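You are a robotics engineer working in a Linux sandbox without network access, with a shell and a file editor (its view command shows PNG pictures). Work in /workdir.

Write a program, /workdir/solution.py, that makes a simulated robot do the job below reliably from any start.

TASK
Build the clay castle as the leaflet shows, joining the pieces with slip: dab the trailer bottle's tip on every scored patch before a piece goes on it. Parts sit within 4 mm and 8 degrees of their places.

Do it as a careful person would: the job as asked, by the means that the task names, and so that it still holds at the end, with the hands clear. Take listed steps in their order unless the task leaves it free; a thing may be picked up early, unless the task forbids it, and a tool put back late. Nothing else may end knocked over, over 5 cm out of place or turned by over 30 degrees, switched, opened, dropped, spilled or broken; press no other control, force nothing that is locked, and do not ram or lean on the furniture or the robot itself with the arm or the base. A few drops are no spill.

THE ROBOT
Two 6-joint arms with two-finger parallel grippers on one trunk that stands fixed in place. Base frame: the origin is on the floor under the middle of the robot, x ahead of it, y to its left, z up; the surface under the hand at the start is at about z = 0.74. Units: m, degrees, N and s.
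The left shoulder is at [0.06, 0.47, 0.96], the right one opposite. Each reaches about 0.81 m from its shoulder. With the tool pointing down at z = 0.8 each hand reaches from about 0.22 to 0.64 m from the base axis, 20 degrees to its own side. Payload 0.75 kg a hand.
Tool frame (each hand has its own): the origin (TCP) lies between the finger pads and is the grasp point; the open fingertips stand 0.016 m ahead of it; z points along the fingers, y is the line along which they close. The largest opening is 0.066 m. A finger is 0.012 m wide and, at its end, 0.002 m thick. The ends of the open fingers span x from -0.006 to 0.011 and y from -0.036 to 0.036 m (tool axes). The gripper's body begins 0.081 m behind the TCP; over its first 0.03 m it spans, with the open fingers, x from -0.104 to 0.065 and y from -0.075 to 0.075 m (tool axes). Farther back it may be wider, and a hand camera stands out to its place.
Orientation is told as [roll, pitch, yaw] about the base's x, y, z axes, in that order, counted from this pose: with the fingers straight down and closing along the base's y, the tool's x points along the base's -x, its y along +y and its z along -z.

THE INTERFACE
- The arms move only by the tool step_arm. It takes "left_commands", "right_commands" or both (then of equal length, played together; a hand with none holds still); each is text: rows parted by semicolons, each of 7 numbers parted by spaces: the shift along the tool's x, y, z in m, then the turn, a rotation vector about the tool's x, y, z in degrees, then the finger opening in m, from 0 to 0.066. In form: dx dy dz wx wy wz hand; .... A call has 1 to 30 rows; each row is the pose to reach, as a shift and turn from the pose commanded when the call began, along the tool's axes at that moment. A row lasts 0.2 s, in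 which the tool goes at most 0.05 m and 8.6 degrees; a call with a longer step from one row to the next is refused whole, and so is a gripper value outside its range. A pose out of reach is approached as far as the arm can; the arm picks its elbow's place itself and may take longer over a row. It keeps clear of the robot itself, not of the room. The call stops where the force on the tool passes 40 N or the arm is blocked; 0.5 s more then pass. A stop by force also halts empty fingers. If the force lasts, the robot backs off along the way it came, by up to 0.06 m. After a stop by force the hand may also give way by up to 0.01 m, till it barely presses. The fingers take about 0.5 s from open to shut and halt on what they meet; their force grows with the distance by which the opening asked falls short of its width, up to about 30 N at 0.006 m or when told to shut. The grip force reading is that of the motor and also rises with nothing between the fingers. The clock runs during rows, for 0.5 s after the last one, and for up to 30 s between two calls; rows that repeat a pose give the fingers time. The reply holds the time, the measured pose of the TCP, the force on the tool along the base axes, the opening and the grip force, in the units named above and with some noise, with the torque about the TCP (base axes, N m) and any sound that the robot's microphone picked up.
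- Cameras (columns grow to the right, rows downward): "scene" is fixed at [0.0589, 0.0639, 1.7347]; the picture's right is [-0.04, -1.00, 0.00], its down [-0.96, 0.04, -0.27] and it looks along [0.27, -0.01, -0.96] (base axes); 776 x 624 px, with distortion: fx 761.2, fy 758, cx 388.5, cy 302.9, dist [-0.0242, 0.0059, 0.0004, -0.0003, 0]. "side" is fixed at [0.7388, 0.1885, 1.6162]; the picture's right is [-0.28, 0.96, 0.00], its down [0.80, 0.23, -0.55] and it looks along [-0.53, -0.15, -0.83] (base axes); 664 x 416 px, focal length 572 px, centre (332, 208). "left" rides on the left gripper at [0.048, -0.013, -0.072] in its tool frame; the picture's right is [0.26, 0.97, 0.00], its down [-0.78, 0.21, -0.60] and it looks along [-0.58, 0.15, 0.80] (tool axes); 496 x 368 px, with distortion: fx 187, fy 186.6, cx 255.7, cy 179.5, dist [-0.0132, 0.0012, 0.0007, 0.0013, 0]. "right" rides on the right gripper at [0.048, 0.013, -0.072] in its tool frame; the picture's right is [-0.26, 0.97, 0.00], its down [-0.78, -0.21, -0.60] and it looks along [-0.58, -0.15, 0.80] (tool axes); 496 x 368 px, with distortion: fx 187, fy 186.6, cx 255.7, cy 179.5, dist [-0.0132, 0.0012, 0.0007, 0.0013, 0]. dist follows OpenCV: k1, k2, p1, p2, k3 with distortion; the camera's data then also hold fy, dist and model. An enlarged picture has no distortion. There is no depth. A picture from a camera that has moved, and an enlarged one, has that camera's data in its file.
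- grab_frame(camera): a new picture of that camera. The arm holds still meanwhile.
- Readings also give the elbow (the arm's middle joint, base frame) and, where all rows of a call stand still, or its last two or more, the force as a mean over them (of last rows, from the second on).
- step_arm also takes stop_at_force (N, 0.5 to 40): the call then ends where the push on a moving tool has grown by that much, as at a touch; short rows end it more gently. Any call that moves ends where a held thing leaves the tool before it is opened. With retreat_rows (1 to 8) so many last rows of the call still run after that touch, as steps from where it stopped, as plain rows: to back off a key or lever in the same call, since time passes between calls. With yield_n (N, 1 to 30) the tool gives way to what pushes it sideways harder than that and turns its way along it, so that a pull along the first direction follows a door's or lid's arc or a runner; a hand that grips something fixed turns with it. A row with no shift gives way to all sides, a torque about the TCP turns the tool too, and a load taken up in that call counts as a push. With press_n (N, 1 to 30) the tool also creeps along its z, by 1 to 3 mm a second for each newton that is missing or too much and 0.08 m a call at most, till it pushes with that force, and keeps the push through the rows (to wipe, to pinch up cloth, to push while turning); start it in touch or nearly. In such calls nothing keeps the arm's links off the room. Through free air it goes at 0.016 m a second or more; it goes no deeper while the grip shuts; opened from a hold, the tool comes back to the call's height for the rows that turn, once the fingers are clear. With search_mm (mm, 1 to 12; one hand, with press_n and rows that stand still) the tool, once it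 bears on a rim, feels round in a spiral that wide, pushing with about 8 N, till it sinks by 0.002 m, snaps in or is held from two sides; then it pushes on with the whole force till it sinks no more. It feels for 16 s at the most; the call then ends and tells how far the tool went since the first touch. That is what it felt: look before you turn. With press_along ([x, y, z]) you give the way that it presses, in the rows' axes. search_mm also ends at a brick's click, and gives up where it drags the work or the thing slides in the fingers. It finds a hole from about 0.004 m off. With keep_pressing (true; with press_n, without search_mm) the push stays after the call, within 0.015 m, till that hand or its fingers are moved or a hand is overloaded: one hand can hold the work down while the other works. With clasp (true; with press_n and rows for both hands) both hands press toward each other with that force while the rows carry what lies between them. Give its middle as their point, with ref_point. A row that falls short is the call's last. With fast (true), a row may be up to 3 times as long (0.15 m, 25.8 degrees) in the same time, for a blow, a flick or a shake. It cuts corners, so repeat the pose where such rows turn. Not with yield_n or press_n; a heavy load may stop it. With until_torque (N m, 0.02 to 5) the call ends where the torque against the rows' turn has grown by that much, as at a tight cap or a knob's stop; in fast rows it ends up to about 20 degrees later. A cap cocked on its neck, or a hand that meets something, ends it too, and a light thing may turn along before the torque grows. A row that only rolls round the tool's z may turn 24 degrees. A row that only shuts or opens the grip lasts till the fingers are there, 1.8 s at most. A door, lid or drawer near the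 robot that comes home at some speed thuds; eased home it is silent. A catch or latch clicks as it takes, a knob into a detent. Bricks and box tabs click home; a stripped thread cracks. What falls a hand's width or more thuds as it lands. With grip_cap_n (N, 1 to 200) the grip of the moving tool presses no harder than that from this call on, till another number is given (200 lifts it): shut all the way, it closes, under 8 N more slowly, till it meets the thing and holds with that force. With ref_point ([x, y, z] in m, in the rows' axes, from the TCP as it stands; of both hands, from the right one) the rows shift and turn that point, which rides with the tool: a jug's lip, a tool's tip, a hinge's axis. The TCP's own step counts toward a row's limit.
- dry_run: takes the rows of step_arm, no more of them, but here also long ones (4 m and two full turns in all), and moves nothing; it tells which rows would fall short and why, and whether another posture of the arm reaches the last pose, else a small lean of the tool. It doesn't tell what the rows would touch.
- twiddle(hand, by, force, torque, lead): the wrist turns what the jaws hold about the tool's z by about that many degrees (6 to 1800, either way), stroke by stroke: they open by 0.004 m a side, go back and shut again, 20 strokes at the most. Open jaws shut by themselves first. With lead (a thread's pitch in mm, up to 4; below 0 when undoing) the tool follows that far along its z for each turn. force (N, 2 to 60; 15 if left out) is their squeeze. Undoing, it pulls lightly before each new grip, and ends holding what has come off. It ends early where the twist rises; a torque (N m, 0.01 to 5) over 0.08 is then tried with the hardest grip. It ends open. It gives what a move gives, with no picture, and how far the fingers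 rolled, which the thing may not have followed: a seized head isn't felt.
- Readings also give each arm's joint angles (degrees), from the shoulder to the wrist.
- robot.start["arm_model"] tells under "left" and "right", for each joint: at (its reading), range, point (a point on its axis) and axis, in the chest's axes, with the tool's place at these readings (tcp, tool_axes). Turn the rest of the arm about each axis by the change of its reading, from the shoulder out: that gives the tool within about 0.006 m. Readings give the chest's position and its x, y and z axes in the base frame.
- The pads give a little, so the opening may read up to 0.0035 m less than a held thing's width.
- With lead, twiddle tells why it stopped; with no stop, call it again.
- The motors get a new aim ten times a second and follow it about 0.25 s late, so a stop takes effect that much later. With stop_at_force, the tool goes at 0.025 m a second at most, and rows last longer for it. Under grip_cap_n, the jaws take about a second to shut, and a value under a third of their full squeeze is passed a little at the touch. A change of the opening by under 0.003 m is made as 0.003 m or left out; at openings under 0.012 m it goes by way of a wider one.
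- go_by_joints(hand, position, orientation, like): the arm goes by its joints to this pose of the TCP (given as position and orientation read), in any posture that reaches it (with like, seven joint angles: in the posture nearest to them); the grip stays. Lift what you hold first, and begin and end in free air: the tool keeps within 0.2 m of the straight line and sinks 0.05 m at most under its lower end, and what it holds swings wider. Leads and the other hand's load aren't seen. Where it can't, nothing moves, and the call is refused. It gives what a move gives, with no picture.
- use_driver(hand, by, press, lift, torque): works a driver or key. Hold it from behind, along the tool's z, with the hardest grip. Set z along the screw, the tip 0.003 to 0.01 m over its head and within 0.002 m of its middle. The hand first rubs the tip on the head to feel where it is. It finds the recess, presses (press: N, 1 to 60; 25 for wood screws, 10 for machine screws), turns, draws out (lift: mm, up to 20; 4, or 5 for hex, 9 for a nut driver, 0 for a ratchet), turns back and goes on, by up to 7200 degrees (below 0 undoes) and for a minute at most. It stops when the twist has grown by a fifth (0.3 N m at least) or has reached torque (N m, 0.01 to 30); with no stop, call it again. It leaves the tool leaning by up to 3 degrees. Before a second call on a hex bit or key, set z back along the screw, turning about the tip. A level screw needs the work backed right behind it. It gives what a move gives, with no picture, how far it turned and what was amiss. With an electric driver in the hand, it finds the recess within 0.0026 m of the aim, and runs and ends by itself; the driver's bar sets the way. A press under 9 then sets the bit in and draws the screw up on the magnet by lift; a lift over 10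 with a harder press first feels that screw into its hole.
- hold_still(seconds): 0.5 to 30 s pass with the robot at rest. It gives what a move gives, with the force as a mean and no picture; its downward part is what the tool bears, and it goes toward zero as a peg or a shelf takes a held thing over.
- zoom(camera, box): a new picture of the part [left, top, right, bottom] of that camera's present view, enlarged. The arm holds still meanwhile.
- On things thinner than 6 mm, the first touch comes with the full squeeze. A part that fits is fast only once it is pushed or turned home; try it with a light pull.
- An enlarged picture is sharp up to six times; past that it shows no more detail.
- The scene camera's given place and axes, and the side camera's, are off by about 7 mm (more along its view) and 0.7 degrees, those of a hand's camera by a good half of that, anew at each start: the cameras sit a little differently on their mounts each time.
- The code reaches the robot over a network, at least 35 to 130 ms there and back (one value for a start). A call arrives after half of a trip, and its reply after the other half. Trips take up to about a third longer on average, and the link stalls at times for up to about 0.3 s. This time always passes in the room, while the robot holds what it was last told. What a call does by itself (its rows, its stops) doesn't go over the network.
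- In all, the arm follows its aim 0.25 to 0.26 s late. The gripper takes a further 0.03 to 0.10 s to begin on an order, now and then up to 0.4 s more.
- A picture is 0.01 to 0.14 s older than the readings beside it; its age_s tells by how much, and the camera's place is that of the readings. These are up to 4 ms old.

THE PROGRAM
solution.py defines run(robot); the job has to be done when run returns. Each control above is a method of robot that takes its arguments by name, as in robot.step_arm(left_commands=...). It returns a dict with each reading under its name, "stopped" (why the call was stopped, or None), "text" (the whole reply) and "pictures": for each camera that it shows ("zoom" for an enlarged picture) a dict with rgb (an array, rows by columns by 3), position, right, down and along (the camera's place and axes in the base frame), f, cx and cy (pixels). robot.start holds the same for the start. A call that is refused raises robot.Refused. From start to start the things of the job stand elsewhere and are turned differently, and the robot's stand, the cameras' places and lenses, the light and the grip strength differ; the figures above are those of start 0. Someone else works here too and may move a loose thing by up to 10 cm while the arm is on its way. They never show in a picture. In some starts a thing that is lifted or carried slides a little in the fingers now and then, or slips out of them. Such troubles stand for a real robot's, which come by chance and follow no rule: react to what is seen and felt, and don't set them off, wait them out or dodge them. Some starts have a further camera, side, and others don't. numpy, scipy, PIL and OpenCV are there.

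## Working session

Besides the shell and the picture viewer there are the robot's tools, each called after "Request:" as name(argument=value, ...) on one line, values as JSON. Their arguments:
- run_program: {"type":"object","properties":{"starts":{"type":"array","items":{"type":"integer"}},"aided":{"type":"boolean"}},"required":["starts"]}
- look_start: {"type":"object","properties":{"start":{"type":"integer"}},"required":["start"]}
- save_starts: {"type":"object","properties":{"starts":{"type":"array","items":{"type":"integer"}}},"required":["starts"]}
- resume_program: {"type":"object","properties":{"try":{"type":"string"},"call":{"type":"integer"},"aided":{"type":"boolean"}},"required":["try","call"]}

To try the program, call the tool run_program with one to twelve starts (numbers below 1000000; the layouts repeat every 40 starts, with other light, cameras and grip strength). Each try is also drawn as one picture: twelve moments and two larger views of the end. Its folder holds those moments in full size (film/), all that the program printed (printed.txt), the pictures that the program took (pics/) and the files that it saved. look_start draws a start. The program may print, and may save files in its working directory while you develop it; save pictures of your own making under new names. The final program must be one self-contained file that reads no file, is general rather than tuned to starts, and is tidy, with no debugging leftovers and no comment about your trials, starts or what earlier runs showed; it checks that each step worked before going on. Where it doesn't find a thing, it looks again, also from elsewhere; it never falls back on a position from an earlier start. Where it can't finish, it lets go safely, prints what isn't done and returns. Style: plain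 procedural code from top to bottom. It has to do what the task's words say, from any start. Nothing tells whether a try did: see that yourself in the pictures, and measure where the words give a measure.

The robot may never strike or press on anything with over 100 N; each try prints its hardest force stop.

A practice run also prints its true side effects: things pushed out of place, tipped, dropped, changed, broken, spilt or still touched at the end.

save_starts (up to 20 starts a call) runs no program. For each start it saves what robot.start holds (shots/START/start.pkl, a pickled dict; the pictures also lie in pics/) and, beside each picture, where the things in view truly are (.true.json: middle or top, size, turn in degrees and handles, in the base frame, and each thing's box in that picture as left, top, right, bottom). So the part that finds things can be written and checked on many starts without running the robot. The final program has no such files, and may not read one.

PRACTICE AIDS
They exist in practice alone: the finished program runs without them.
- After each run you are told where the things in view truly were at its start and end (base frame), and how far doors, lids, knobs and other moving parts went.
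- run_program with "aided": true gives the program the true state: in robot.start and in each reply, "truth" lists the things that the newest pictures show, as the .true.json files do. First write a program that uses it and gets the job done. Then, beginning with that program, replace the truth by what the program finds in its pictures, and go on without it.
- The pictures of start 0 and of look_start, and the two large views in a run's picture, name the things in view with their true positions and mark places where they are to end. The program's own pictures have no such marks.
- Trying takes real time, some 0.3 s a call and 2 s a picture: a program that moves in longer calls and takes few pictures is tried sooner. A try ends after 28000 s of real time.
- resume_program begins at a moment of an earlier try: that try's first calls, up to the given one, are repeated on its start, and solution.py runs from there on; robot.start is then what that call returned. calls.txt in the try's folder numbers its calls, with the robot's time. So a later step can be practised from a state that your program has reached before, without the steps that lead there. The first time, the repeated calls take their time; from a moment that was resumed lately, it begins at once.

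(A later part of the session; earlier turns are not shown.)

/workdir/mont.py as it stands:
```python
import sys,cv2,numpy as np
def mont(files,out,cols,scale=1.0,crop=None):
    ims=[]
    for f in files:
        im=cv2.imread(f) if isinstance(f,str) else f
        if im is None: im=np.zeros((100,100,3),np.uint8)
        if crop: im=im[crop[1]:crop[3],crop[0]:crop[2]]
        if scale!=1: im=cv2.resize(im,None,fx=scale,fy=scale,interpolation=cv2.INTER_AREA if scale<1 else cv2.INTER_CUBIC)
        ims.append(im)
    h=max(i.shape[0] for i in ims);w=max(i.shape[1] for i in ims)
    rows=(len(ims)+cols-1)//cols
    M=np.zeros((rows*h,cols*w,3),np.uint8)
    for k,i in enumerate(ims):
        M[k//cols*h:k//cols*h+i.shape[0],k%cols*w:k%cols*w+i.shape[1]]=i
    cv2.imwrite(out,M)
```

Request:
look_start(start=3)

```text
t: 0.0
left_position: [0.3481, 0.0605, 1.034]
left_orientation: [1.1, 0.8, -0.3]
left_ft_force: [1.1, -1.1, 0.8]
left_torque: [0.0, -0.03, -0.01]
left_opening: 0.0659
left_grip_force: 0.0
left_joint angles: [54.9, 32.1, 0.0, 48.1, 0.1, 101.2, 54.5]
left_elbow: [0.1809, 0.2981, 1.182]
right_position: [0.3791, -0.3443, 0.9861]
right_orientation: [-0.3, 1.0, 0.2]
right_ft_force: [-0.2, -0.1, -0.1]
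right_torque: [0.0, -0.03, -0.01]
right_opening: 0.0659
right_grip_force: 0.0
right_joint angles: [21.4, -0.7, 0.0, 105.1, 0.1, 76.6, 21.2]
right_elbow: [0.1119, -0.4501, 1.2608]
chest position: [-0.0001, -0.0, 0.9601]
chest axes: [[1.0, 0.0, 0.0], [0.0, 1.0, 0.0], [0.0, 0.0, 1.0]]
pictures: runs/003_start3/pics/000_scene.png, runs/003_start3/pics/000_right.png, runs/003_start3/pics/000_left.png, runs/003_start3/pics/000_side.png
```

```bash
cd /workdir; python3 - <<'E'
import json
A=json.load(open('truth_all.json'))
for i,l in A.items():
    for t in l:
        if t['name'] in ('short wall','round tower','square turret','cone roof','pyramid spire','battlement roof') and (t['tilt']>0 or abs(t['foot_top_z'][0]-0.748)>0.001): print(i,t['name'],t['centre'],t['yaw'],t['tilt'],t['foot_top_z'])
for i,l in A.items():
    print(i,[(t['name'][:8],t['centre'][:2],t['yaw']) for t in l if t['name'] in('clay pieces board','trailer stand','castle leaflet','castle floor')])
E
```

```text
0 short wall [0.362, 0.317, 0.767] 2.0 0 [0.739, 0.794]
2 square turret [0.496, 0.121, 0.758] -90.0 22 [0.739, 0.777]
4 short wall [0.358, 0.238, 0.744] 145.0 90 [0.739, 0.749]
4 square turret [0.507, -0.343, 0.754] 99.0 90 [0.739, 0.769]
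6 square turret [0.495, 0.115, 0.759] -163.0 34 [0.739, 0.78]
8 round tower [0.626, 0.246, 0.768] 59.0 99 [0.742, 0.794]
9 short wall [0.639, 0.294, 0.763] 5.0 107 [0.739, 0.787]
11 round tower [0.515, 0.101, 0.776] -15.0 44 [0.736, 0.816]
12 round tower [0.32, 0.405, 0.757] -1.0 90 [0.732, 0.782]
16 round tower [0.215, 0.207, 0.758] 0.0 90 [0.732, 0.783]
17 round tower [0.477, 0.353, 0.758] 177.0 90 [0.735, 0.781]
19 short wall [0.609, -0.001, 0.769] -178.0 54 [0.739, 0.798]
19 round tower [0.615, 0.19, 0.768] -26.0 69 [0.736, 0.8]
19 square turret [0.364, 0.237, 0.754] 164.0 90 [0.739, 0.769]
20 round tower [0.573, 0.205, 0.768] 102.0 99 [0.738, 0.798]
22 round tower [0.539, 0.088, 0.759] 87.0 93 [0.732, 0.786]
24 round tower [0.575, 0.252, 0.769] -89.0 91 [0.743, 0.795]
24 round tower [0.404, 0.355, 0.758] 176.0 90 [0.733, 0.782]
26 round tower [0.379, 0.267, 0.757] -177.0 90 [0.732, 0.782]
27 round tower [0.568, 0.237, 0.758] -88.0 91 [0.734, 0.782]
27 square turret [0.364, 0.389, 0.754] -12.0 90 [0.739, 0.769]
28 round tower [0.526, 0.287, 0.768] -120.0 98 [0.742, 0.794]
28 short wall [0.359, 0.356, 0.744] -169.0 90 [0.739, 0.749]
29 round tower [0.573, 0.244, 0.768] -104.0 101 [0.737, 0.799]
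30 short wall [0.44, 0.179, 0.767] 84.0 0 [0.739, 0.794]
30 short wall [0.464, 0.112, 0.77] -174.0 44 [0.739, 0.801]
31 square turret [0.554, 0.212, 0.759] -102.0 64 [0.739, 0.779]
32 short wall [0.634, 0.193, 0.757] 97.0 92 [0.75, 0.763]
35 short wall [0.495, 0.075, 0.751] -94.0 102 [0.739, 0.763]
35 short wall [0.212, 0.203, 0.744] 42.0 90 [0.739, 0.749]
38 round tower [0.457, 0.255, 0.758] -3.0 90 [0.733, 0.782]
0 [('castle f', [0.365, 0.042], 0.0)]
1 [('castle f', [0.526, -0.135], -90.0), ('clay pie', [0.473, -0.135], -90.0), ('trailer ', [0.502, -0.42], -90.0), ('castle l', [0.716, -0.174], -90.0)]
2 [('castle f', [0.419, -0.12], -90.0), ('clay pie', [0.365, -0.12], -90.0), ('trailer ', [0.395, -0.405], -90.0)]
3 [('castle f', [0.476, -0.177], -90.0), ('trailer ', [0.451, -0.462], -90.0), ('clay pie', [0.422, -0.177], -90.0), ('castle l', [0.672, -0.19], -90.0)]
4 [('castle f', [0.417, -0.135], -90.0), ('trailer ', [0.393, -0.42], -90.0), ('clay pie', [0.364, -0.135], -90.0), ('castle l', [0.622, -0.14], -90.0)]
5 [('castle f', [0.438, -0.103], 88.0), ('trailer ', [0.395, -0.405], -90.0), ('clay pie', [0.365, -0.12], -90.0)]
6 [('castle f', [0.418, -0.02], -90.0), ('trailer ', [0.395, -0.305], -90.0), ('clay pie', [0.365, -0.02], -90.0)]
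7 [('castle f', [0.418, -0.07], -90.0), ('trailer ', [0.395, -0.355], -90.0), ('clay pie', [0.365, -0.07], -90.0)]
8 [('castle f', [0.518, -0.052], -90.0), ('trailer ', [0.496, -0.337], -90.0), ('clay pie', [0.465, -0.052], -90.0)]
9 [('castle f', [0.538, 0.031], -76.0), ('trailer ', [0.495, -0.255], -90.0), ('clay pie', [0.465, 0.03], -90.0)]
10 [('castle f', [0.523, -0.095], -90.0), ('clay pie', [0.47, -0.095], -90.0), ('trailer ', [0.5, -0.38], -90.0)]
11 [('castle f', [0.372, -0.054], -88.0), ('clay pie', [0.365, -0.07], -90.0), ('trailer ', [0.395, -0.355], -90.0), ('castle l', [0.622, -0.09], -90.0)]
12 [('castle f', [0.369, 0.03], -90.0), ('trailer ', [0.345, -0.255], -90.0), ('clay pie', [0.315, 0.03], -90.0), ('castle l', [0.572, 0.01], -90.0)]
13 [('castle f', [0.368, -0.07], -90.0)]
14 [('castle f', [0.468, -0.02], -90.0), ('trailer ', [0.445, -0.305], -90.0), ('clay pie', [0.415, -0.02], -90.0)]
15 [('castle f', [0.469, -0.02], -90.0), ('clay pie', [0.415, -0.02], -90.0), ('trailer ', [0.445, -0.305], -90.0)]
16 [('castle f', [0.397, -0.168], 93.0), ('clay pie', [0.315, -0.17], -90.0), ('trailer ', [0.345, -0.455], -90.0)]
17 [('castle f', [0.418, -0.02], -90.0), ('trailer ', [0.395, -0.305], -90.0), ('clay pie', [0.365, -0.02], -90.0), ('castle l', [0.622, -0.04], -90.0)]
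18 [('castle f', [0.469, 0.03], -90.0), ('clay pie', [0.415, 0.03], -90.0), ('trailer ', [0.445, -0.255], -90.0)]
19 [('castle f', [0.517, -0.136], -93.0), ('clay pie', [0.465, -0.12], -90.0), ('trailer ', [0.495, -0.405], -90.0)]
20 [('castle f', [0.445, -0.156], 92.0), ('clay pie', [0.415, -0.12], -90.0), ('trailer ', [0.445, -0.405], -90.0)]
21 [('castle f', [0.468, -0.02], -90.0), ('clay pie', [0.415, -0.02], -90.0), ('trailer ', [0.445, -0.305], -90.0)]
22 [('castle f', [0.418, -0.12], -90.0), ('trailer ', [0.395, -0.405], -90.0), ('clay pie', [0.365, -0.12], -90.0)]
23 [('castle f', [0.373, -0.069], -91.0), ('trailer ', [0.345, -0.353], -91.0), ('clay pie', [0.32, -0.068], -91.0), ('castle l', [0.572, -0.09], -90.0)]
24 [('castle f', [0.468, -0.02], -90.0), ('trailer ', [0.445, -0.305], -90.0), ('clay pie', [0.415, -0.02], -90.0)]
25 [('castle f', [0.493, -0.026], 100.0), ('clay pie', [0.415, -0.02], -90.0), ('trailer ', [0.445, -0.305], -90.0)]
26 [('castle f', [0.469, -0.12], -90.0), ('trailer ', [0.445, -0.405], -90.0), ('clay pie', [0.415, -0.12], -90.0), ('castle l', [0.672, -0.14], -90.0)]
27 [('castle f', [0.469, 0.03], -90.0), ('trailer ', [0.445, -0.255], -90.0), ('clay pie', [0.415, 0.03], -90.0)]
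28 [('castle f', [0.419, -0.02], -90.0), ('clay pie', [0.365, -0.02], -90.0), ('trailer ', [0.395, -0.305], -90.0)]
29 [('castle f', [0.472, -0.054], -89.0), ('trailer ', [0.453, -0.339], -89.0), ('clay pie', [0.418, -0.055], -89.0)]
30 [('castle f', [0.368, -0.02], -90.0)]
31 [('castle f', [0.468, -0.02], -90.0), ('trailer ', [0.445, -0.305], -90.0), ('clay pie', [0.415, -0.02], -90.0)]
32 [('castle f', [0.514, -0.026], -176.0), ('clay pie', [0.465, -0.07], -90.0), ('trailer ', [0.495, -0.355], -90.0)]
33 [('castle f', [0.424, 0.008], -89.0), ('trailer ', [0.404, -0.278], -89.0), ('clay pie', [0.371, 0.007], -89.0), ('castle l', [0.617, -0.04], -90.0)]
34 [('castle f', [0.518, -0.02], -90.0), ('trailer ', [0.495, -0.305], -90.0), ('clay pie', [0.465, -0.02], -90.0)]
35 [('castle f', [0.389, -0.159], -92.0), ('castle l', [0.572, -0.19], -90.0), ('trailer ', [0.345, -0.455], -90.0)]
36 [('castle f', [0.418, -0.02], -90.0), ('trailer ', [0.395, -0.305], -90.0), ('clay pie', [0.365, -0.02], -90.0), ('castle l', [0.622, -0.04], -90.0)]
37 [('castle f', [0.476, 0.029], -90.0), ('trailer ', [0.452, -0.256], -90.0), ('clay pie', [0.422, 0.029], -90.0)]
38 [('castle f', [0.418, -0.12], -90.0), ('clay pie', [0.365, -0.12], -90.0), ('trailer ', [0.395, -0.405], -90.0)]
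39 [('castle f', [0.418, -0.02], -90.0), ('clay pie', [0.365, -0.02], -90.0), ('trailer ', [0.395, -0.305], -90.0)]
```

View /workdir/runs/003_start3/pics/000_scene.png

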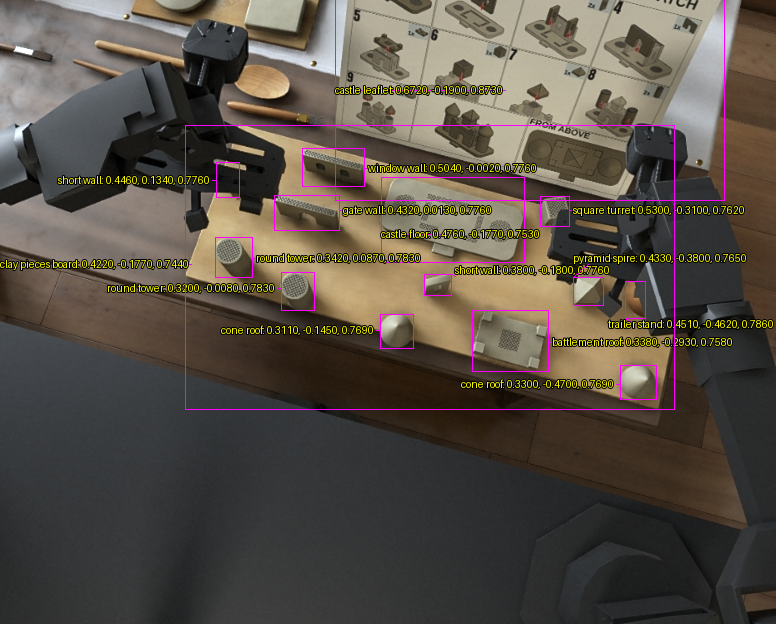

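```bash
cd /workdir; cat > solution.py <<'E'
import numpy as np, cv2, pickle
from scipy.spatial.transform import Rotation as Rot
R0=np.diag([-1.,1,-1])
def rot_of(o): return Rot.from_euler('xyz',o,degrees=True).as_matrix()@R0
def proj(p,X):
    d=np.asarray(X,float)-p['position']
    z=d@p['along']
    return np.stack([p['cx']+p['f']*(d@p['right'])/z,p['cy']+p['f']*(d@p['down'])/z],-1)
def run(robot):
    s=robot.start
    def rows(h,r,p,o):
        P=np.array(r[h+'_position']);R=rot_of(r[h+'_orientation'])
        d=R.T@(np.array(p)-P); w=Rot.from_matrix(R.T@rot_of(o)).as_rotvec(degrees=True)
        n=20
        return ';'.join(' '.join('%.4f'%v for v in [*(d*k/n),*(w*k/n),0.066]) for k in range(1,n+1))
    r=robot.step_arm(left_commands=rows('left',s,[0.3,0.5,1.05],[0,0,0]),right_commands=rows('right',s,[0.25,-0.65,1.05],[0,0,0]))
    print(r['text']); print(list(r['pictures']))
    r=robot.grab_frame(camera='scene')
    print(r['text'])
    p=r['pictures']['scene']
    T=r['truth']
    print(T)
    if isinstance(T,dict): T=T['things']
    for t in T:
        if t['name']=='castle leaflet':
            b=t['box']
    for box in [[330,0,530,130],[530,0,740,130],[330,80,530,210],[500,80,720,220],[370,165,540,280],[590,180,740,330],[260,130,390,240]]:
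        r=robot.zoom(camera='scene',box=box)
        print(r['text'],{k:(v.shape if k=='rgb' else v) for k,v in r['pictures']['zoom'].items()})
E
```

```text
(no output)
```

Request:
run_program(starts=[3], aided=true)

```text
start 3: the program ran to its end; ended at 6 s after 9 calls; force stops 0; side effects: none; picture: runs/004_start3/film.png
truly, at the start (base frame, m): castle floor middle [0.476, -0.177, 0.753], turned -90.0 degrees; gate wall middle [0.432, 0.013, 0.776], turned -90.0 degrees; window wall middle [0.504, -0.002, 0.776], turned -90.0 degrees; short wall middle [0.446, 0.134, 0.776], turned 51.0 degrees; round tower middle [0.32, -0.008, 0.783], turned -97.0 degrees; cone roof middle [0.311, -0.145, 0.769], turned -2.0 degrees; short wall middle [0.38, -0.18, 0.776], turned 119.0 degrees; round tower middle [0.342, 0.087, 0.783], turned 176.0 degrees; cone roof middle [0.33, -0.47, 0.769], turned 34.0 degrees; battlement roof middle [0.338, -0.293, 0.758], turned 90.0 degrees; square turret middle [0.53, -0.31, 0.762], turned -64.0 degrees; pyramid spire middle [0.433, -0.38, 0.765], turned 15.0 degrees; slip trailer bottle middle [0.451, -0.462, 0.829], turned -90.0 degrees; trailer stand middle [0.451, -0.462, 0.786], turned -90.0 degrees; clay pieces board middle [0.422, -0.177, 0.744], turned -90.0 degrees; castle leaflet middle [0.672, -0.19, 0.873], turned -90.0 degrees
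truly, at the end (base frame, m): castle floor middle [0.476, -0.177, 0.753], turned -90.0 degrees; gate wall middle [0.432, 0.013, 0.776], turned -90.0 degrees; window wall middle [0.504, -0.002, 0.776], turned -90.0 degrees; short wall middle [0.446, 0.134, 0.776], turned 51.0 degrees; round tower middle [0.32, -0.008, 0.783], turned -97.0 degrees; cone roof middle [0.311, -0.145, 0.769], turned -2.0 degrees; short wall middle [0.38, -0.18, 0.776], turned 119.0 degrees; round tower middle [0.342, 0.087, 0.783], turned 176.0 degrees; cone roof middle [0.33, -0.47, 0.769], turned 34.0 degrees; battlement roof middle [0.338, -0.293, 0.758], turned 90.0 degrees; square turret middle [0.53, -0.31, 0.762], turned -64.0 degrees; pyramid spire middle [0.433, -0.38, 0.765], turned 15.0 degrees; slip trailer bottle middle [0.451, -0.462, 0.829], turned -90.0 degrees; trailer stand middle [0.451, -0.462, 0.786], turned -90.0 degrees; black engobe brush middle [0.568, 0.55, 0.746], turned -88.0 degrees
8], 'yaw': -90.0, 'tilt': 0, 'foot_top_z': [0.76, 0.898]}, {'name': 'trailer stand', 'centre': [0.451, -0.462, 0.786], 'size': [0.064, 0.064, 0.076], 'yaw': -90.0, 'tilt': 0, 'foot_top_z': [0.748, 0.824]}, {'name': 'black engobe brush', 'centre': [0.568, 0.55, 0.746], 'size': [0.19, 0.012, 0.012], 'yaw': -88.0, 'tilt': 2, 'foot_top_z': [0.737, 0.755]}]
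3.86 times; it has an f, cx and cy of its own {'position': array([ 0.1407, -0.176 ,  1.7122]), 'right': array([ 0.255 , -0.9669,  0.    ]), 'down': array([-0.9445, -0.2491, -0.2142]), 'along': array([ 0.2071,  0.0546, -0.9768]), 'f': 2786.5, 'cx': 226.5, 'cy': 1239.9, 'age_s': 0.036, 'rgb': (628, 776, 3)}
3.64 times; it has an f, cx and cy of its own {'position': array([ 0.1407, -0.176 ,  1.7122]), 'right': array([ 0.255 , -0.9669,  0.    ]), 'down': array([-0.9445, -0.2491, -0.2142]), 'along': array([ 0.2071,  0.0546, -0.9768]), 'f': 2628.2, 'cx': -516.4, 'cy': 1190.2, 'age_s': 0.043, 'rgb': (628, 776, 3)}
3.87 times; it has an f, cx and cy of its own {'position': array([ 0.1407, -0.176 ,  1.7122]), 'right': array([ 0.255 , -0.9669,  0.    ]), 'down': array([-0.9445, -0.2491, -0.2142]), 'along': array([ 0.2071,  0.0546, -0.9768]), 'f': 2792.3, 'cx': 226.7, 'cy': 928.9, 'age_s': 0.04, 'rgb': (628, 776, 3)}
3.49 times; it has an f, cx and cy of its own {'position': array([ 0.1407, -0.176 ,  1.7122]), 'right': array([ 0.255 , -0.9669,  0.    ]), 'down': array([-0.9445, -0.2491, -0.2142]), 'along': array([ 0.2071,  0.0546, -0.9768]), 'f': 2518.7, 'cx': -389.4, 'cy': 852.9, 'age_s': 0.037, 'rgb': (628, 776, 3)}
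4.55 times; it has an f, cx and cy of its own {'position': array([ 0.1407, -0.176 ,  1.7122]), 'right': array([ 0.255 , -0.9669,  0.    ]), 'down': array([-0.9445, -0.2491, -0.2142]), 'along': array([ 0.2071,  0.0546, -0.9768]), 'f': 3287.9, 'cx': 84.3, 'cy': 682.3, 'age_s': 0.047, 'rgb': (628, 776, 3)}
4.14 times; it has an f, cx and cy of its own {'position': array([ 0.1407, -0.176 ,  1.7122]), 'right': array([ 0.255 , -0.9669,  0.    ]), 'down': array([-0.9445, -0.2491, -0.2142]), 'along': array([ 0.2071,  0.0546, -0.9768]), 'f': 2993.0, 'cx': -764.0, 'cy': 515.2, 'age_s': 0.034, 'rgb': (628, 776, 3)}
5.67 times; it has an f, cx and cy of its own {'position': array([ 0.1407, -0.176 ,  1.7122]), 'right': array([ 0.255 , -0.9669,  0.    ]), 'down': array([-0.9445, -0.2491, -0.2142]), 'along': array([ 0.2071,  0.0546, -0.9768]), 'f': 4093.6, 'cx': 748.6, 'cy': 986.4, 'age_s': 0.044, 'rgb': (628, 776, 3)}
```

```bash
cd /workdir; ls runs/004_start3 runs/004_start3/pics; head -c 2500 runs/004_start3/printed.txt; cat runs/004_start3/calls.txt; python3 -c "
from mont import *
import glob
f=sorted(glob.glob('runs/004_start3/pics/*zoom*.png'));print(f)
mont(f[:4],'/tmp/a.png',2)
mont(f[4:]+[sorted(glob.glob('runs/004_start3/pics/*scene.png'))[-1]],'/tmp/b.png',2)
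"
```

```text
runs/004_start3:
calls.txt
film
film.png
pics
printed.txt
solution.py

runs/004_start3/pics:
000_left.json
000_left.png
000_right.json
000_right.png
000_scene.json
000_scene.png
000_side.json
000_side.png
002_scene.json
002_scene.png
003_zoom.json
003_zoom.png
004_zoom.json
004_zoom.png
005_zoom.json
005_zoom.png
006_zoom.json
006_zoom.png
007_zoom.json
007_zoom.png
008_zoom.json
008_zoom.png
009_zoom.json
009_zoom.png
t: 4.6
left_position: [0.3004, 0.4997, 1.0466]
left_orientation: [-1.0, -0.1, 0.1]
left_ft_force: [3.5, 0.1, 2.0]
left_torque: [0.04, -0.05, 0.07]
left_opening: 0.0659
left_grip_force: 0.1
left_joint angles: [-7.8, -22.0, 0.0, 114.7, 0.9, 87.4, -7.8]
left_elbow: [0.0028, 0.462, 1.26]
right_position: [0.2501, -0.6479, 1.0466]
right_orientation: [1.0, 0.1, -0.1]
right_ft_force: [-3.4, 4.0, -3.5]
right_torque: [-0.05, 0.0, -0.09]
right_opening: 0.0659
right_grip_force: 0.1
right_joint angles: [-43.5, -18.1, 0.0, 111.4, 0.6, 87.4, -43.5]
right_elbow: [0.0341, -0.445, 1.2639]
left joints allow a turn about the tool's z of: [160.0, -180.0]
right joints allow a turn about the tool's z of: [220.0, -130.0]
chest position: [-0.0001, -0.0, 0.9601]
chest axes: [[1.0, 0.0, 0.0], [0.0, 1.0, 0.0], [0.0, 0.0, 1.0]]
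[]
taken
[{'name': 'castle floor', 'centre': [0.476, -0.177, 0.753], 'size': [0.19, 0.093, 0.01], 'yaw': -90.0, 'tilt': 0, 'foot_top_z': [0.748, 0.758]}, {'name': 'gate wall', 'centre': [0.432, 0.013, 0.776], 'size': [0.084, 0.01, 0.055], 'yaw': -90.0, 'tilt': 0, 'foot_top_z': [0.748, 0.803]}, {'name': 'window wall', 'centre': [0.504, -0.002, 0.776], 'size': [0.084, 0.01, 0.055], 'yaw': -90.0, 'tilt': 0, 'foot_top_z': [0.748, 0.803]}, {'name': 'short wall', 'centre': [0.446, 0.134, 0.776], 'size': [0.032, 0.01, 0.055], 'yaw': 51.0, 'tilt': 0, 'foot_top_z': [0.748, 0.803]}, {'name': 'round tower', 'centre': [0.32, -0.008, 0.783], 'size': [0.036, 0.036, 0.07], 'yaw': -97.0, 'tilt': 0, 'foot_top_z': [0.748, 0.818]}, {'name': 'cone roof', 'centre': [0.311, -0.145, 0.769], 'size': [0.044, 0.044, 0.041], 'yaw': -2.0, 'tilt': 0, 'foot_top_z': [0.748, 0.79]}, {'name': 'short wall', 'centre': [0.38, -0.18, 0.776], 'size': [0.032, 0.01, 0.055], 'yaw': 119.0, 'tilt': 0, 'foot_top_z': [0.748, 0.803]}, {'name': 'round tower', 'centre': [0.342, 0.087, 0.783], 'size': [0.036, 0.036, 0.07], 'yaw': 176.0, 'tilt': 0, 'foot_top_z': [0.748, 0.818]}, {'name': 'cone roof', 'centre': [0.33, -0.47, 0.769], 'size': [0.044, 0.044, 0.041], 'yaw': 34.0, 'tilt': 0, 'foot_top_z': [0.748, 0.789]}, {'name': 'battlement roof', 'centre': [0.338, -0.293, 0.758], 'size': [0.088, 0.058, 0.019], 'yaw': 90.0, 'tilt': 0, 'foot_top_z': [0.748, 0.767]}, {'name': 'square turret', 'centre': [0.53, -0.31, 0.762], 'size': [0.03, 0.03, 0.028], 'yaw': -64.0, 'tilt': 0, 'foot_top_z': [0.748, 0.776]}, {'name': 'pyramid spire', 'centre': [0.433, -0.38, 0.765], 'size': [0.036, 0.036, 0.034], 'yaw': 15.0, 'tilt':1 4.6 s step_arm
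2 4.7 s grab_frame
3 4.9 s zoom
4 5.0 s zoom
5 5.1 s zoom
6 5.3 s zoom
7 5.4 s zoom
8 5.5 s zoom
9 5.6 s zoom
['runs/004_start3/pics/003_zoom.png', 'runs/004_start3/pics/004_zoom.png', 'runs/004_start3/pics/005_zoom.png', 'runs/004_start3/pics/006_zoom.png', 'runs/004_start3/pics/007_zoom.png', 'runs/004_start3/pics/008_zoom.png', 'runs/004_start3/pics/009_zoom.png']
```

View /tmp/a.png

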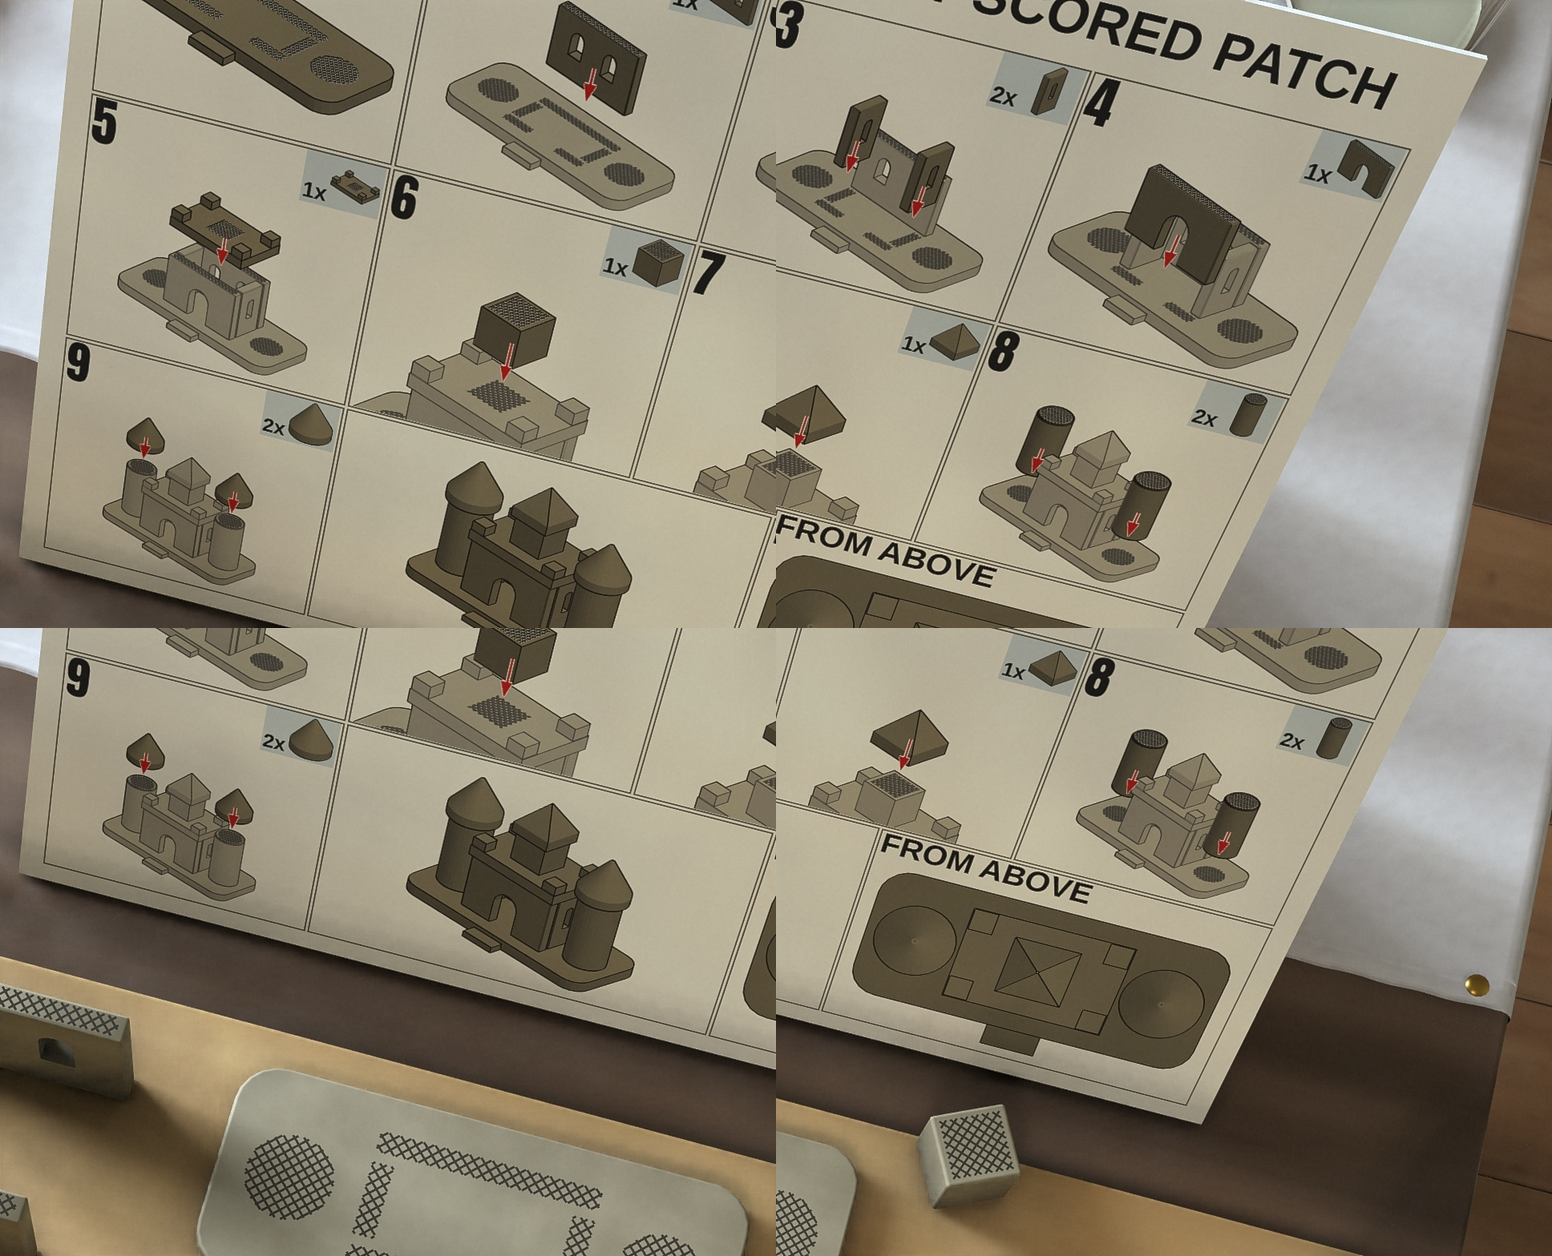

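View /tmp/b.png

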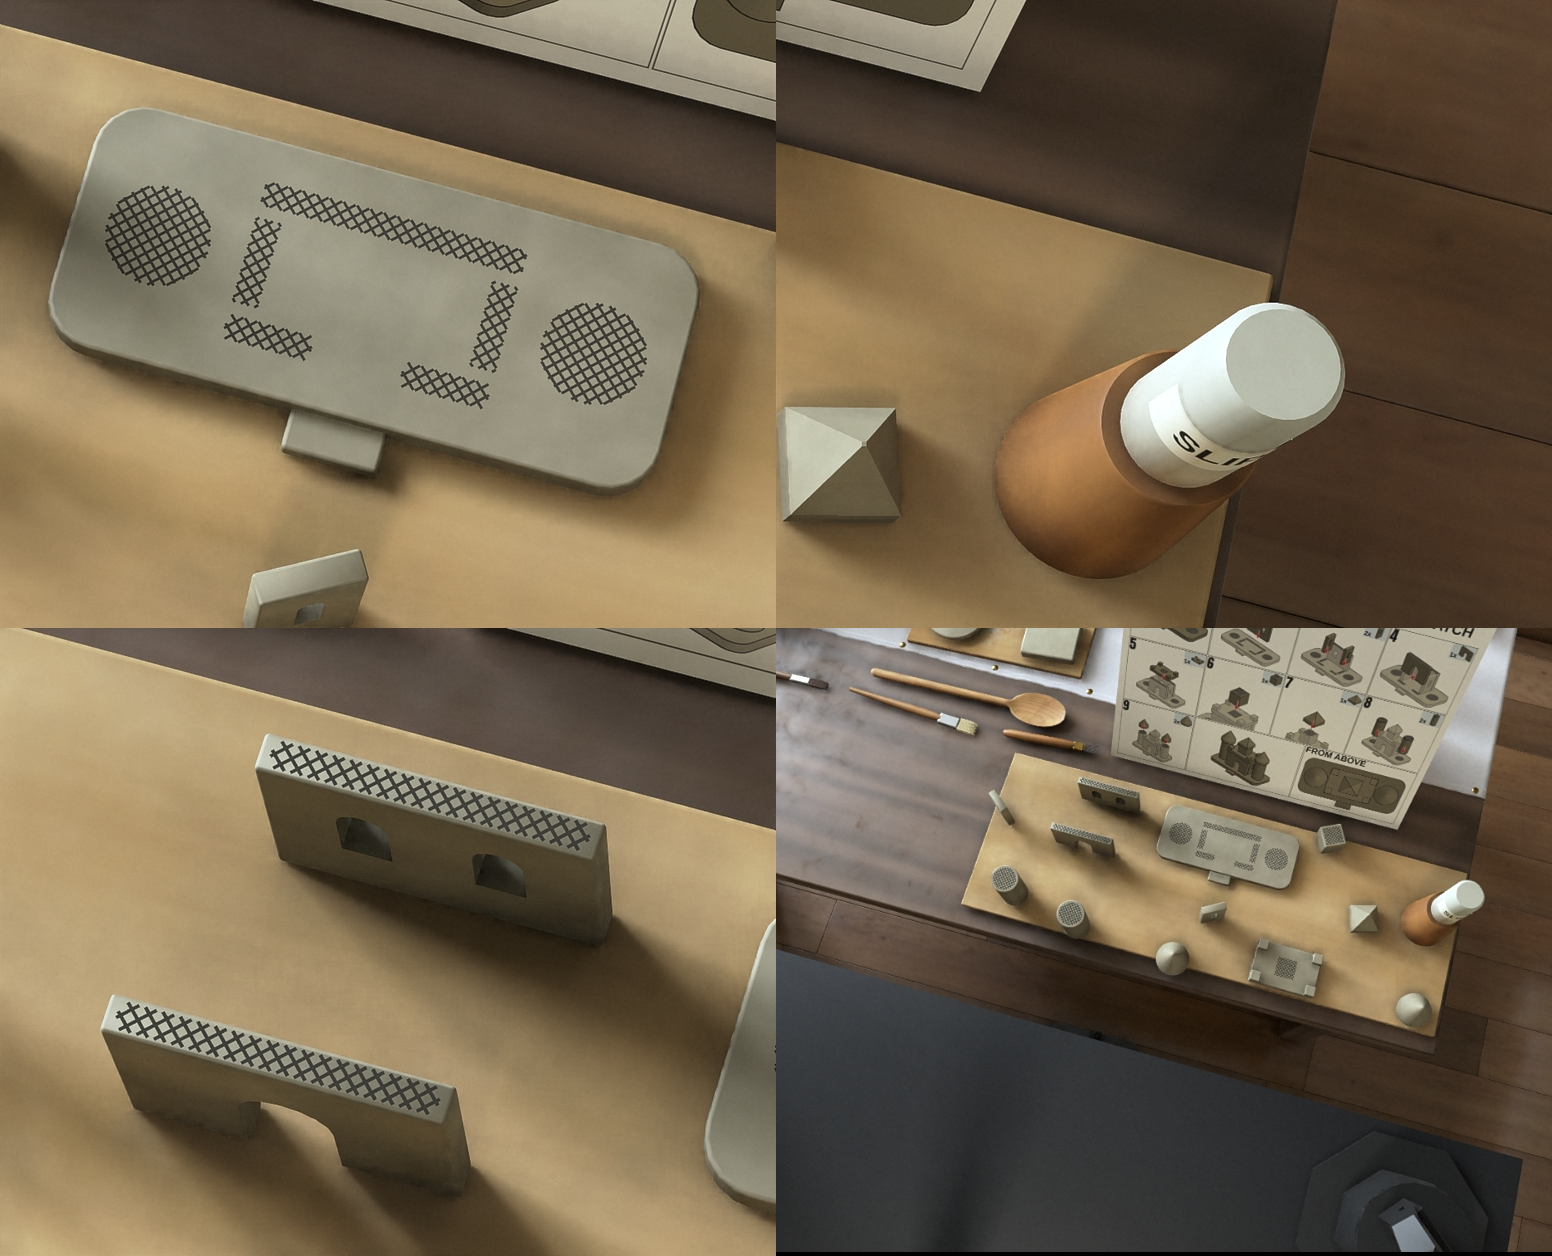

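```bash
cd /workdir; python3 - <<'E'
import pickle,numpy as np
from scipy.spatial.transform import Rotation as Rot
np.set_printoptions(precision=4,suppress=True)
for s in (0,5):
  d=pickle.load(open(f'shots/{s}/start.pkl','rb'))
  for h in ('left','right'):
    m=d['arm_model'][h]
    T=np.eye(4); print(h)
    for i in range(7):
        a=np.array(m['axis'][i]);p=np.array(m['point'][i])
        print(i,T[:3,:3]@p+T[:3,3],T[:3,:3]@a)
        if i==2: continue
        R=Rot.from_rotvec(a/np.linalg.norm(a)*np.radians(-m['at'][i])).as_matrix()
        E=np.eye(4);E[:3,:3]=R;E[:3,3]=p-R@p
        T=T@E
    print(T[:3,:3]@np.array(m['tcp'])+T[:3,3]); print((T[:3,:3]@np.array(m['tool_axes']).T).T)
E
python3 -c "
from mont import *
mont([f'shots/{i}/pics/000_scene.png' for i in (8,9,11,19,27,35)],'/tmp/a.png',3,0.85)"
```

```text
left
0 [ 0.06   0.47  -0.048] [ 0.  0. -1.]
1 [0.06 0.47 0.  ] [-0.0001  1.      0.    ]
2 [0.06 0.47 0.  ] [0. 0. 0.]
3 [0.1196 0.47   0.3   ] [-0.0001  1.      0.    ]
4 [0.1196 0.47   0.5   ] [ 0.0001  0.0001 -1.    ]
5 [0.1196 0.47   0.6   ] [-0.0001  1.0001  0.0001]
6 [0.1197 0.47   0.7048] [-0.0001  0.     -1.    ]
[0.1196 0.47   0.7998]
[[ 1.     -0.0007  0.0008]
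 [ 0.0007  1.     -0.    ]
 [-0.0007 -0.      1.    ]]
right
0 [ 0.06   -0.47   -0.0481] [0. 0. 1.]
1 [ 0.06 -0.47  0.  ] [0. 1. 0.]
2 [ 0.06 -0.47  0.  ] [0. 0. 0.]
3 [ 0.1196 -0.47    0.3   ] [ 0.  1. -0.]
4 [ 0.1196 -0.47    0.5   ] [ 0.     -0.0001  1.    ]
5 [ 0.1196 -0.47    0.5999] [0.0001 1.     0.0001]
6 [ 0.1195 -0.47    0.7046] [ 0.     -0.0001  1.    ]
[ 0.1194 -0.4701  0.7997]
[[ 1.      0.0007  0.0008]
 [-0.0007  1.      0.0001]
 [-0.0008 -0.0001  1.    ]]
left
0 [ 0.06   0.47  -0.048] [ 0.  0. -1.]
1 [ 0.06  0.47 -0.  ] [-0.0001  1.      0.    ]
2 [0.06 0.47 0.  ] [0. 0. 0.]
3 [0.1196 0.47   0.3   ] [-0.0001  1.     -0.    ]
4 [0.1196 0.47   0.5   ] [ 0.  0. -1.]
5 [0.1196 0.47   0.6   ] [0. 1. 0.]
6 [0.1196 0.47   0.7047] [ 0.  0. -1.]
[0.1195 0.4699 0.7997]
[[ 1.     -0.0007  0.0008]
 [ 0.0008  1.      0.0001]
 [-0.0008 -0.      1.    ]]
right
0 [ 0.06  -0.47  -0.048] [0. 0. 1.]
1 [ 0.06 -0.47 -0.  ] [0. 1. 0.]
2 [ 0.06 -0.47 -0.  ] [0. 0. 0.]
3 [ 0.1196 -0.47    0.3   ] [ 0.  1. -0.]
4 [ 0.1196 -0.47    0.5   ] [ 0.0001 -0.      1.    ]
5 [ 0.1196 -0.47    0.6   ] [0.0001 1.     0.0001]
6 [ 0.1197 -0.47    0.7047] [ 0.0002 -0.0001  1.    ]
[ 0.1196 -0.47    0.7997]
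[[ 1.      0.0007  0.0006]
 [-0.0008  1.      0.0001]
 [-0.0006 -0.0001  1.    ]]
```

View /tmp/a.png

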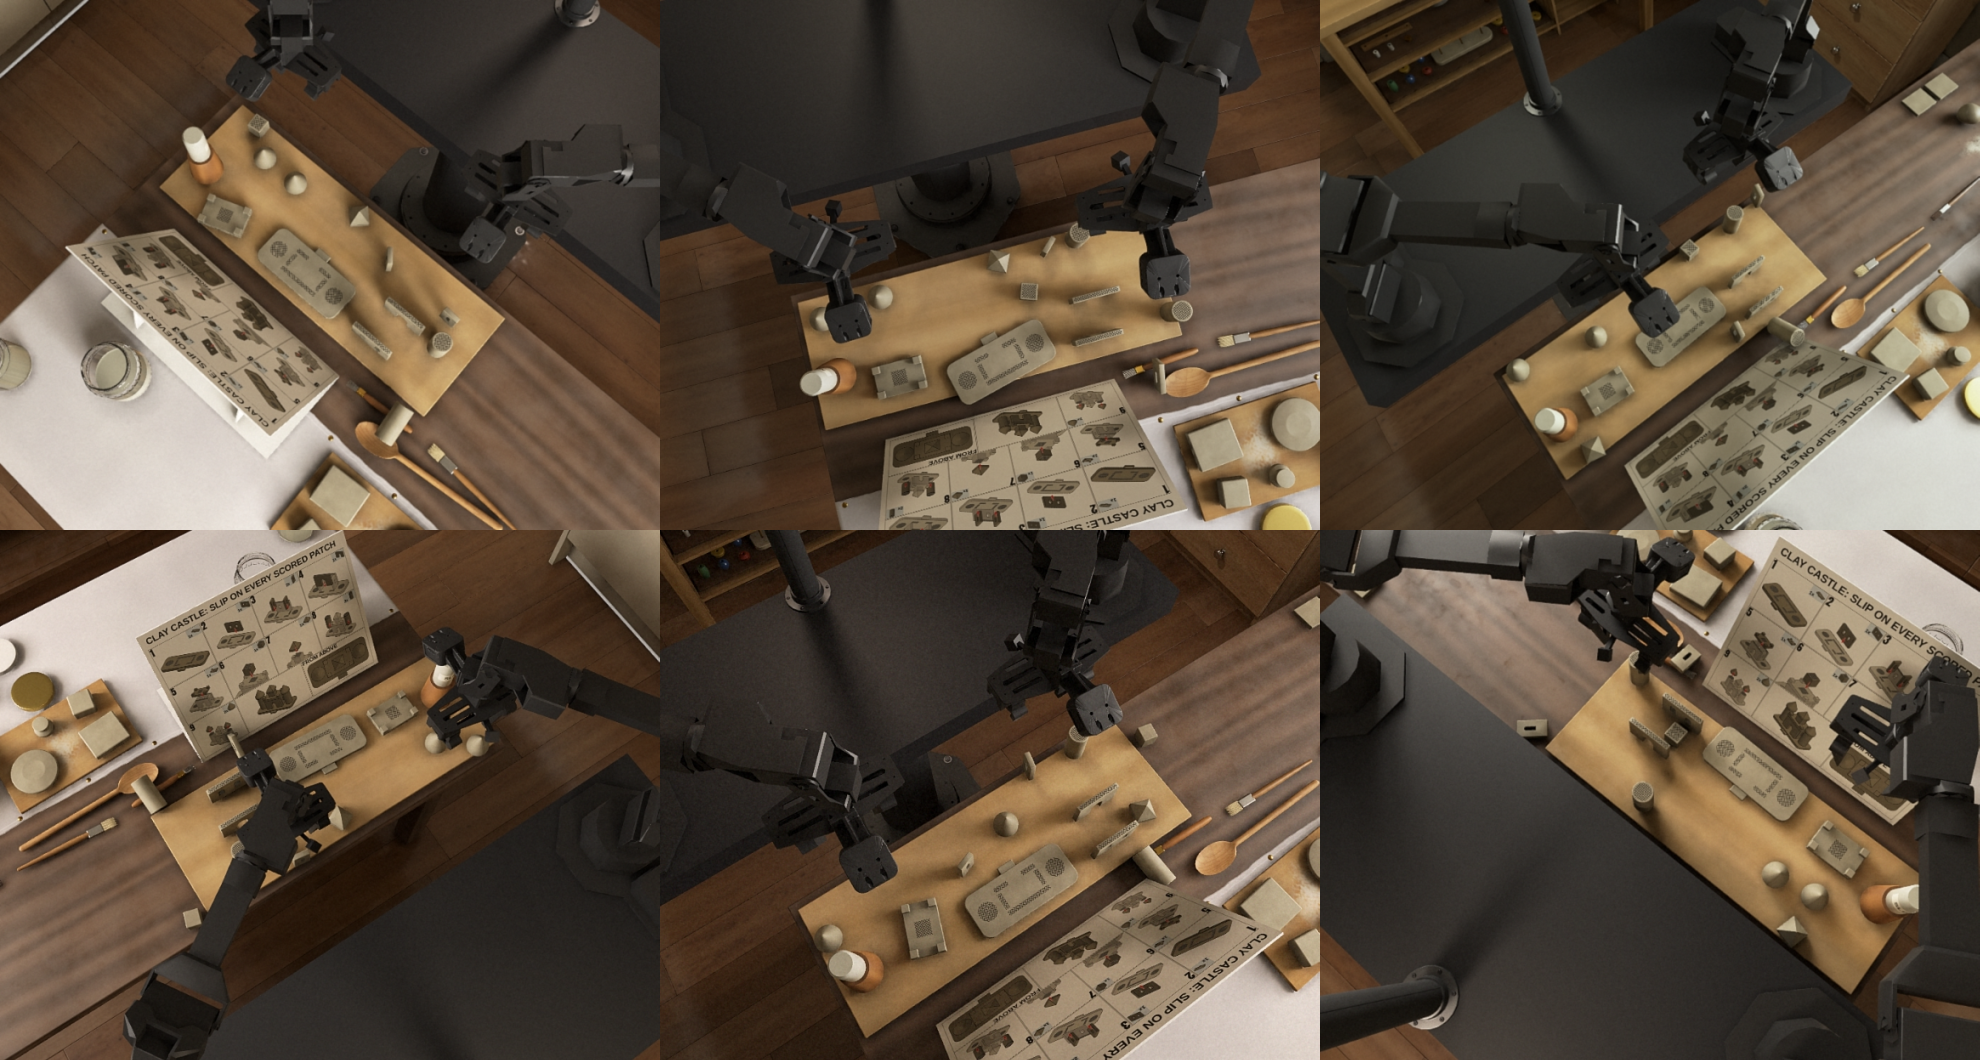

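```bash
cd /workdir; mkdir -p dev; cat > dev/k0.py <<'E'
import numpy as np, cv2, pickle, time
from scipy.spatial.transform import Rotation as Rot
np.set_printoptions(precision=4,suppress=True,linewidth=200)
R0=np.diag([-1.,1,-1])
SIDE={'left':-1.0,'right':1.0}
def pose(R=None,p=(0,0,0)):
    T=np.eye(4)
    if R is not None: T[:3,:3]=R
    T[:3,3]=p
    return T
def inv(T): return pose(T[:3,:3].T,-T[:3,:3].T@T[:3,3])
def rx(a): c,s=np.cos(a),np.sin(a); return np.array([[1,0,0],[0,c,-s],[0,s,c]])
def ry(a): c,s=np.cos(a),np.sin(a); return np.array([[c,0,s],[0,1,0],[-s,0,c]])
def rz(a): c,s=np.cos(a),np.sin(a); return np.array([[c,-s,0],[s,c,0],[0,0,1]])
def rot_of(o): return Rot.from_euler('xyz',o,degrees=True).as_matrix()@R0
def P(p,o=(0,0,0)): return pose(rot_of(o),p)
def shoulder(h): return np.array([0.06,-0.47*SIDE[h],0.96])
def fk(h,q):
    s=SIDE[h]
    A=rz(s*q[0]);B=A@ry(q[1]);C=B@ry(q[2]);R=C@rz(s*q[3])@ry(q[4])@rz(s*q[5])
    return pose(R,shoulder(h)+B@[0.0596,0,0.3]+C@[0,0,0.3]+R@[0,0,0.1997])
def ik(h,T):
    s=SIDE[h];w=T[:3,3]-T[:3,2]*0.1997-shoulder(h)
    a=np.arctan2(w[1],w[0]);r=np.hypot(w[0],w[1]);D=np.hypot(r,w[2])
    l1=np.hypot(0.0596,0.3);o=np.arctan2(0.0596,0.3)
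    c=(D*D-l1*l1-0.09)/(2*l1*0.3)
    if abs(c)>1: return None
    e=np.arccos(c)
    q2=np.arctan2(r,w[2])-np.arctan2(0.3*np.sin(e),l1+0.3*np.cos(e))-o
    q3=e+o
    M=(rz(a)@ry(q2+q3)).T@T[:3,:3]
    return np.array([s*a,q2,q3,s*np.arctan2(M[1,2],M[0,2]),np.arccos(M[2,2]),s*np.arctan2(M[2,1],-M[2,0])])
def meas(r,h): return P(r[h+'_position'],r[h+'_orientation'])
def joints(r,h): return np.radians(np.delete(np.array(r[h+'_joint angles'],float),2))
class S: pass
def init(robot):
    S.robot=robot;S.r=robot.start
    S.cmd={h:pose(R0,np.array(S.r[h+'_position'])+[0,0,0.005]) for h in SIDE}
    S.open={h:0.066 for h in SIDE};S.log=[]
def send(h,Ts,op=None,**kw):
    if op is not None: S.open[h]=op
    I=inv(S.cmd[h]);rows=[]
    for T in Ts:
        D=I@T
        rows.append(' '.join('%.5f'%v for v in [*D[:3,3],*Rot.from_matrix(D[:3,:3]).as_rotvec(degrees=True),S.open[h]]))
    S.r=S.robot.step_arm(**{h+'_commands':';'.join(rows)},**kw)
    S.cmd[h]=Ts[-1].copy()
    if S.r['stopped']:
        print('STOP',S.r['stopped']); S.cmd[h]=meas(S.r,h)
    return S.r
def line(A,B,ds=0.03,da=6):
    w=Rot.from_matrix(A[:3,:3].T@B[:3,:3]).as_rotvec()
    n=int(max(1,np.ceil(np.linalg.norm(B[:3,3]-A[:3,3])/ds),np.ceil(np.degrees(np.linalg.norm(w))/da)))
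    return [pose(A[:3,:3]@Rot.from_rotvec(w*k/n).as_matrix(),A[:3,3]+(B[:3,3]-A[:3,3])*k/n) for k in range(1,n+1)]
def go(h,T,op=None,ds=0.03,da=6,**kw):
    L=line(S.cmd[h],T,ds,da)
    for i in range(0,len(L),30): r=send(h,L[i:i+30],op,**kw)
    return r
def rep(h,tag=''):
    M=meas(S.r,h);C=S.cmd[h]
    print(tag,'t %.1f'%S.r['t'],'dp',np.round((M[:3,3]-C[:3,3])*1000,1),'dq',np.round(np.degrees(joints(S.r,h)-ik(h,C)),2),'F',S.r[h+'_ft_force'],'op',S.r[h+'_opening'],S.r[h+'_grip_force'])
def shot(cam,box=None,tag=''):
    r=S.robot.grab_frame(camera=cam) if box is None else S.robot.zoom(camera=cam,box=[int(b) for b in box])
    p=r['pictures'][cam if box is None else 'zoom']
    S.log.append(dict(tag=tag,cam=cam,box=box,pic=p,r={k:v for k,v in S.r.items() if k!='pictures'},truth=r.get('truth')))
    return p
def save(): pickle.dump(S.log,open('log.pkl','wb'))
def proj(p,X):
    d=np.asarray(X,float)-p['position'];z=d@p['along']
    return np.stack([p['cx']+p['f']*(d@p['right'])/z,p['cy']+p['f']*(d@p['down'])/z],-1)
def zoom_at(X,half=65,tag='',cam='scene'):
    u=proj(S.robot.start['pictures'][cam],X)
    return shot(cam,[u[0]-half,u[1]-half*0.8,u[0]+half,u[1]+half*0.8],tag)
E
cat > dev/e1.py <<'E'
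def run(robot):
    init(robot);t0=time.time()
    h='right';rep(h,'start');rep('left','start')
    go('left',P([0.3,0.5,1.05]));rep('left')
    T=P([0.45,-0.18,0.90]);go(h,T);rep(h,'arr')
    send(h,[T,T,T]);rep(h,'wait')
    for ax in range(3):
        for sg in (1,-1,-1,1):
            for k in range(4):
                T=T.copy();T[ax,3]+=sg*0.0015;send(h,[T]);rep(h,'ax%d %+d'%(ax,sg))
    print('real',time.time()-t0)
    q=ik(h,T)
    for amp in (2.0,1.0,0.5):
      for sg in (1,-1):
        go(h,fk(h,q+sg*np.radians(3)));go(h,T);rep(h,'from %d'%sg)
        send(h,[fk(h,q+np.radians(amp)*a) for a in (1,1,-.8,-.8,.6,.6,-.45,-.45,.3,.3,-.15,-.15,0)]);rep(h,'dither %.1f'%amp)
    print('real',time.time()-t0)
    shot('right');shot('right',[150,0,400,185]);shot('right',[150,90,380,260])
    print('real',time.time()-t0)
    save()
E
cat dev/k0.py dev/e1.py > solution.py
```

```text
(no output)
```

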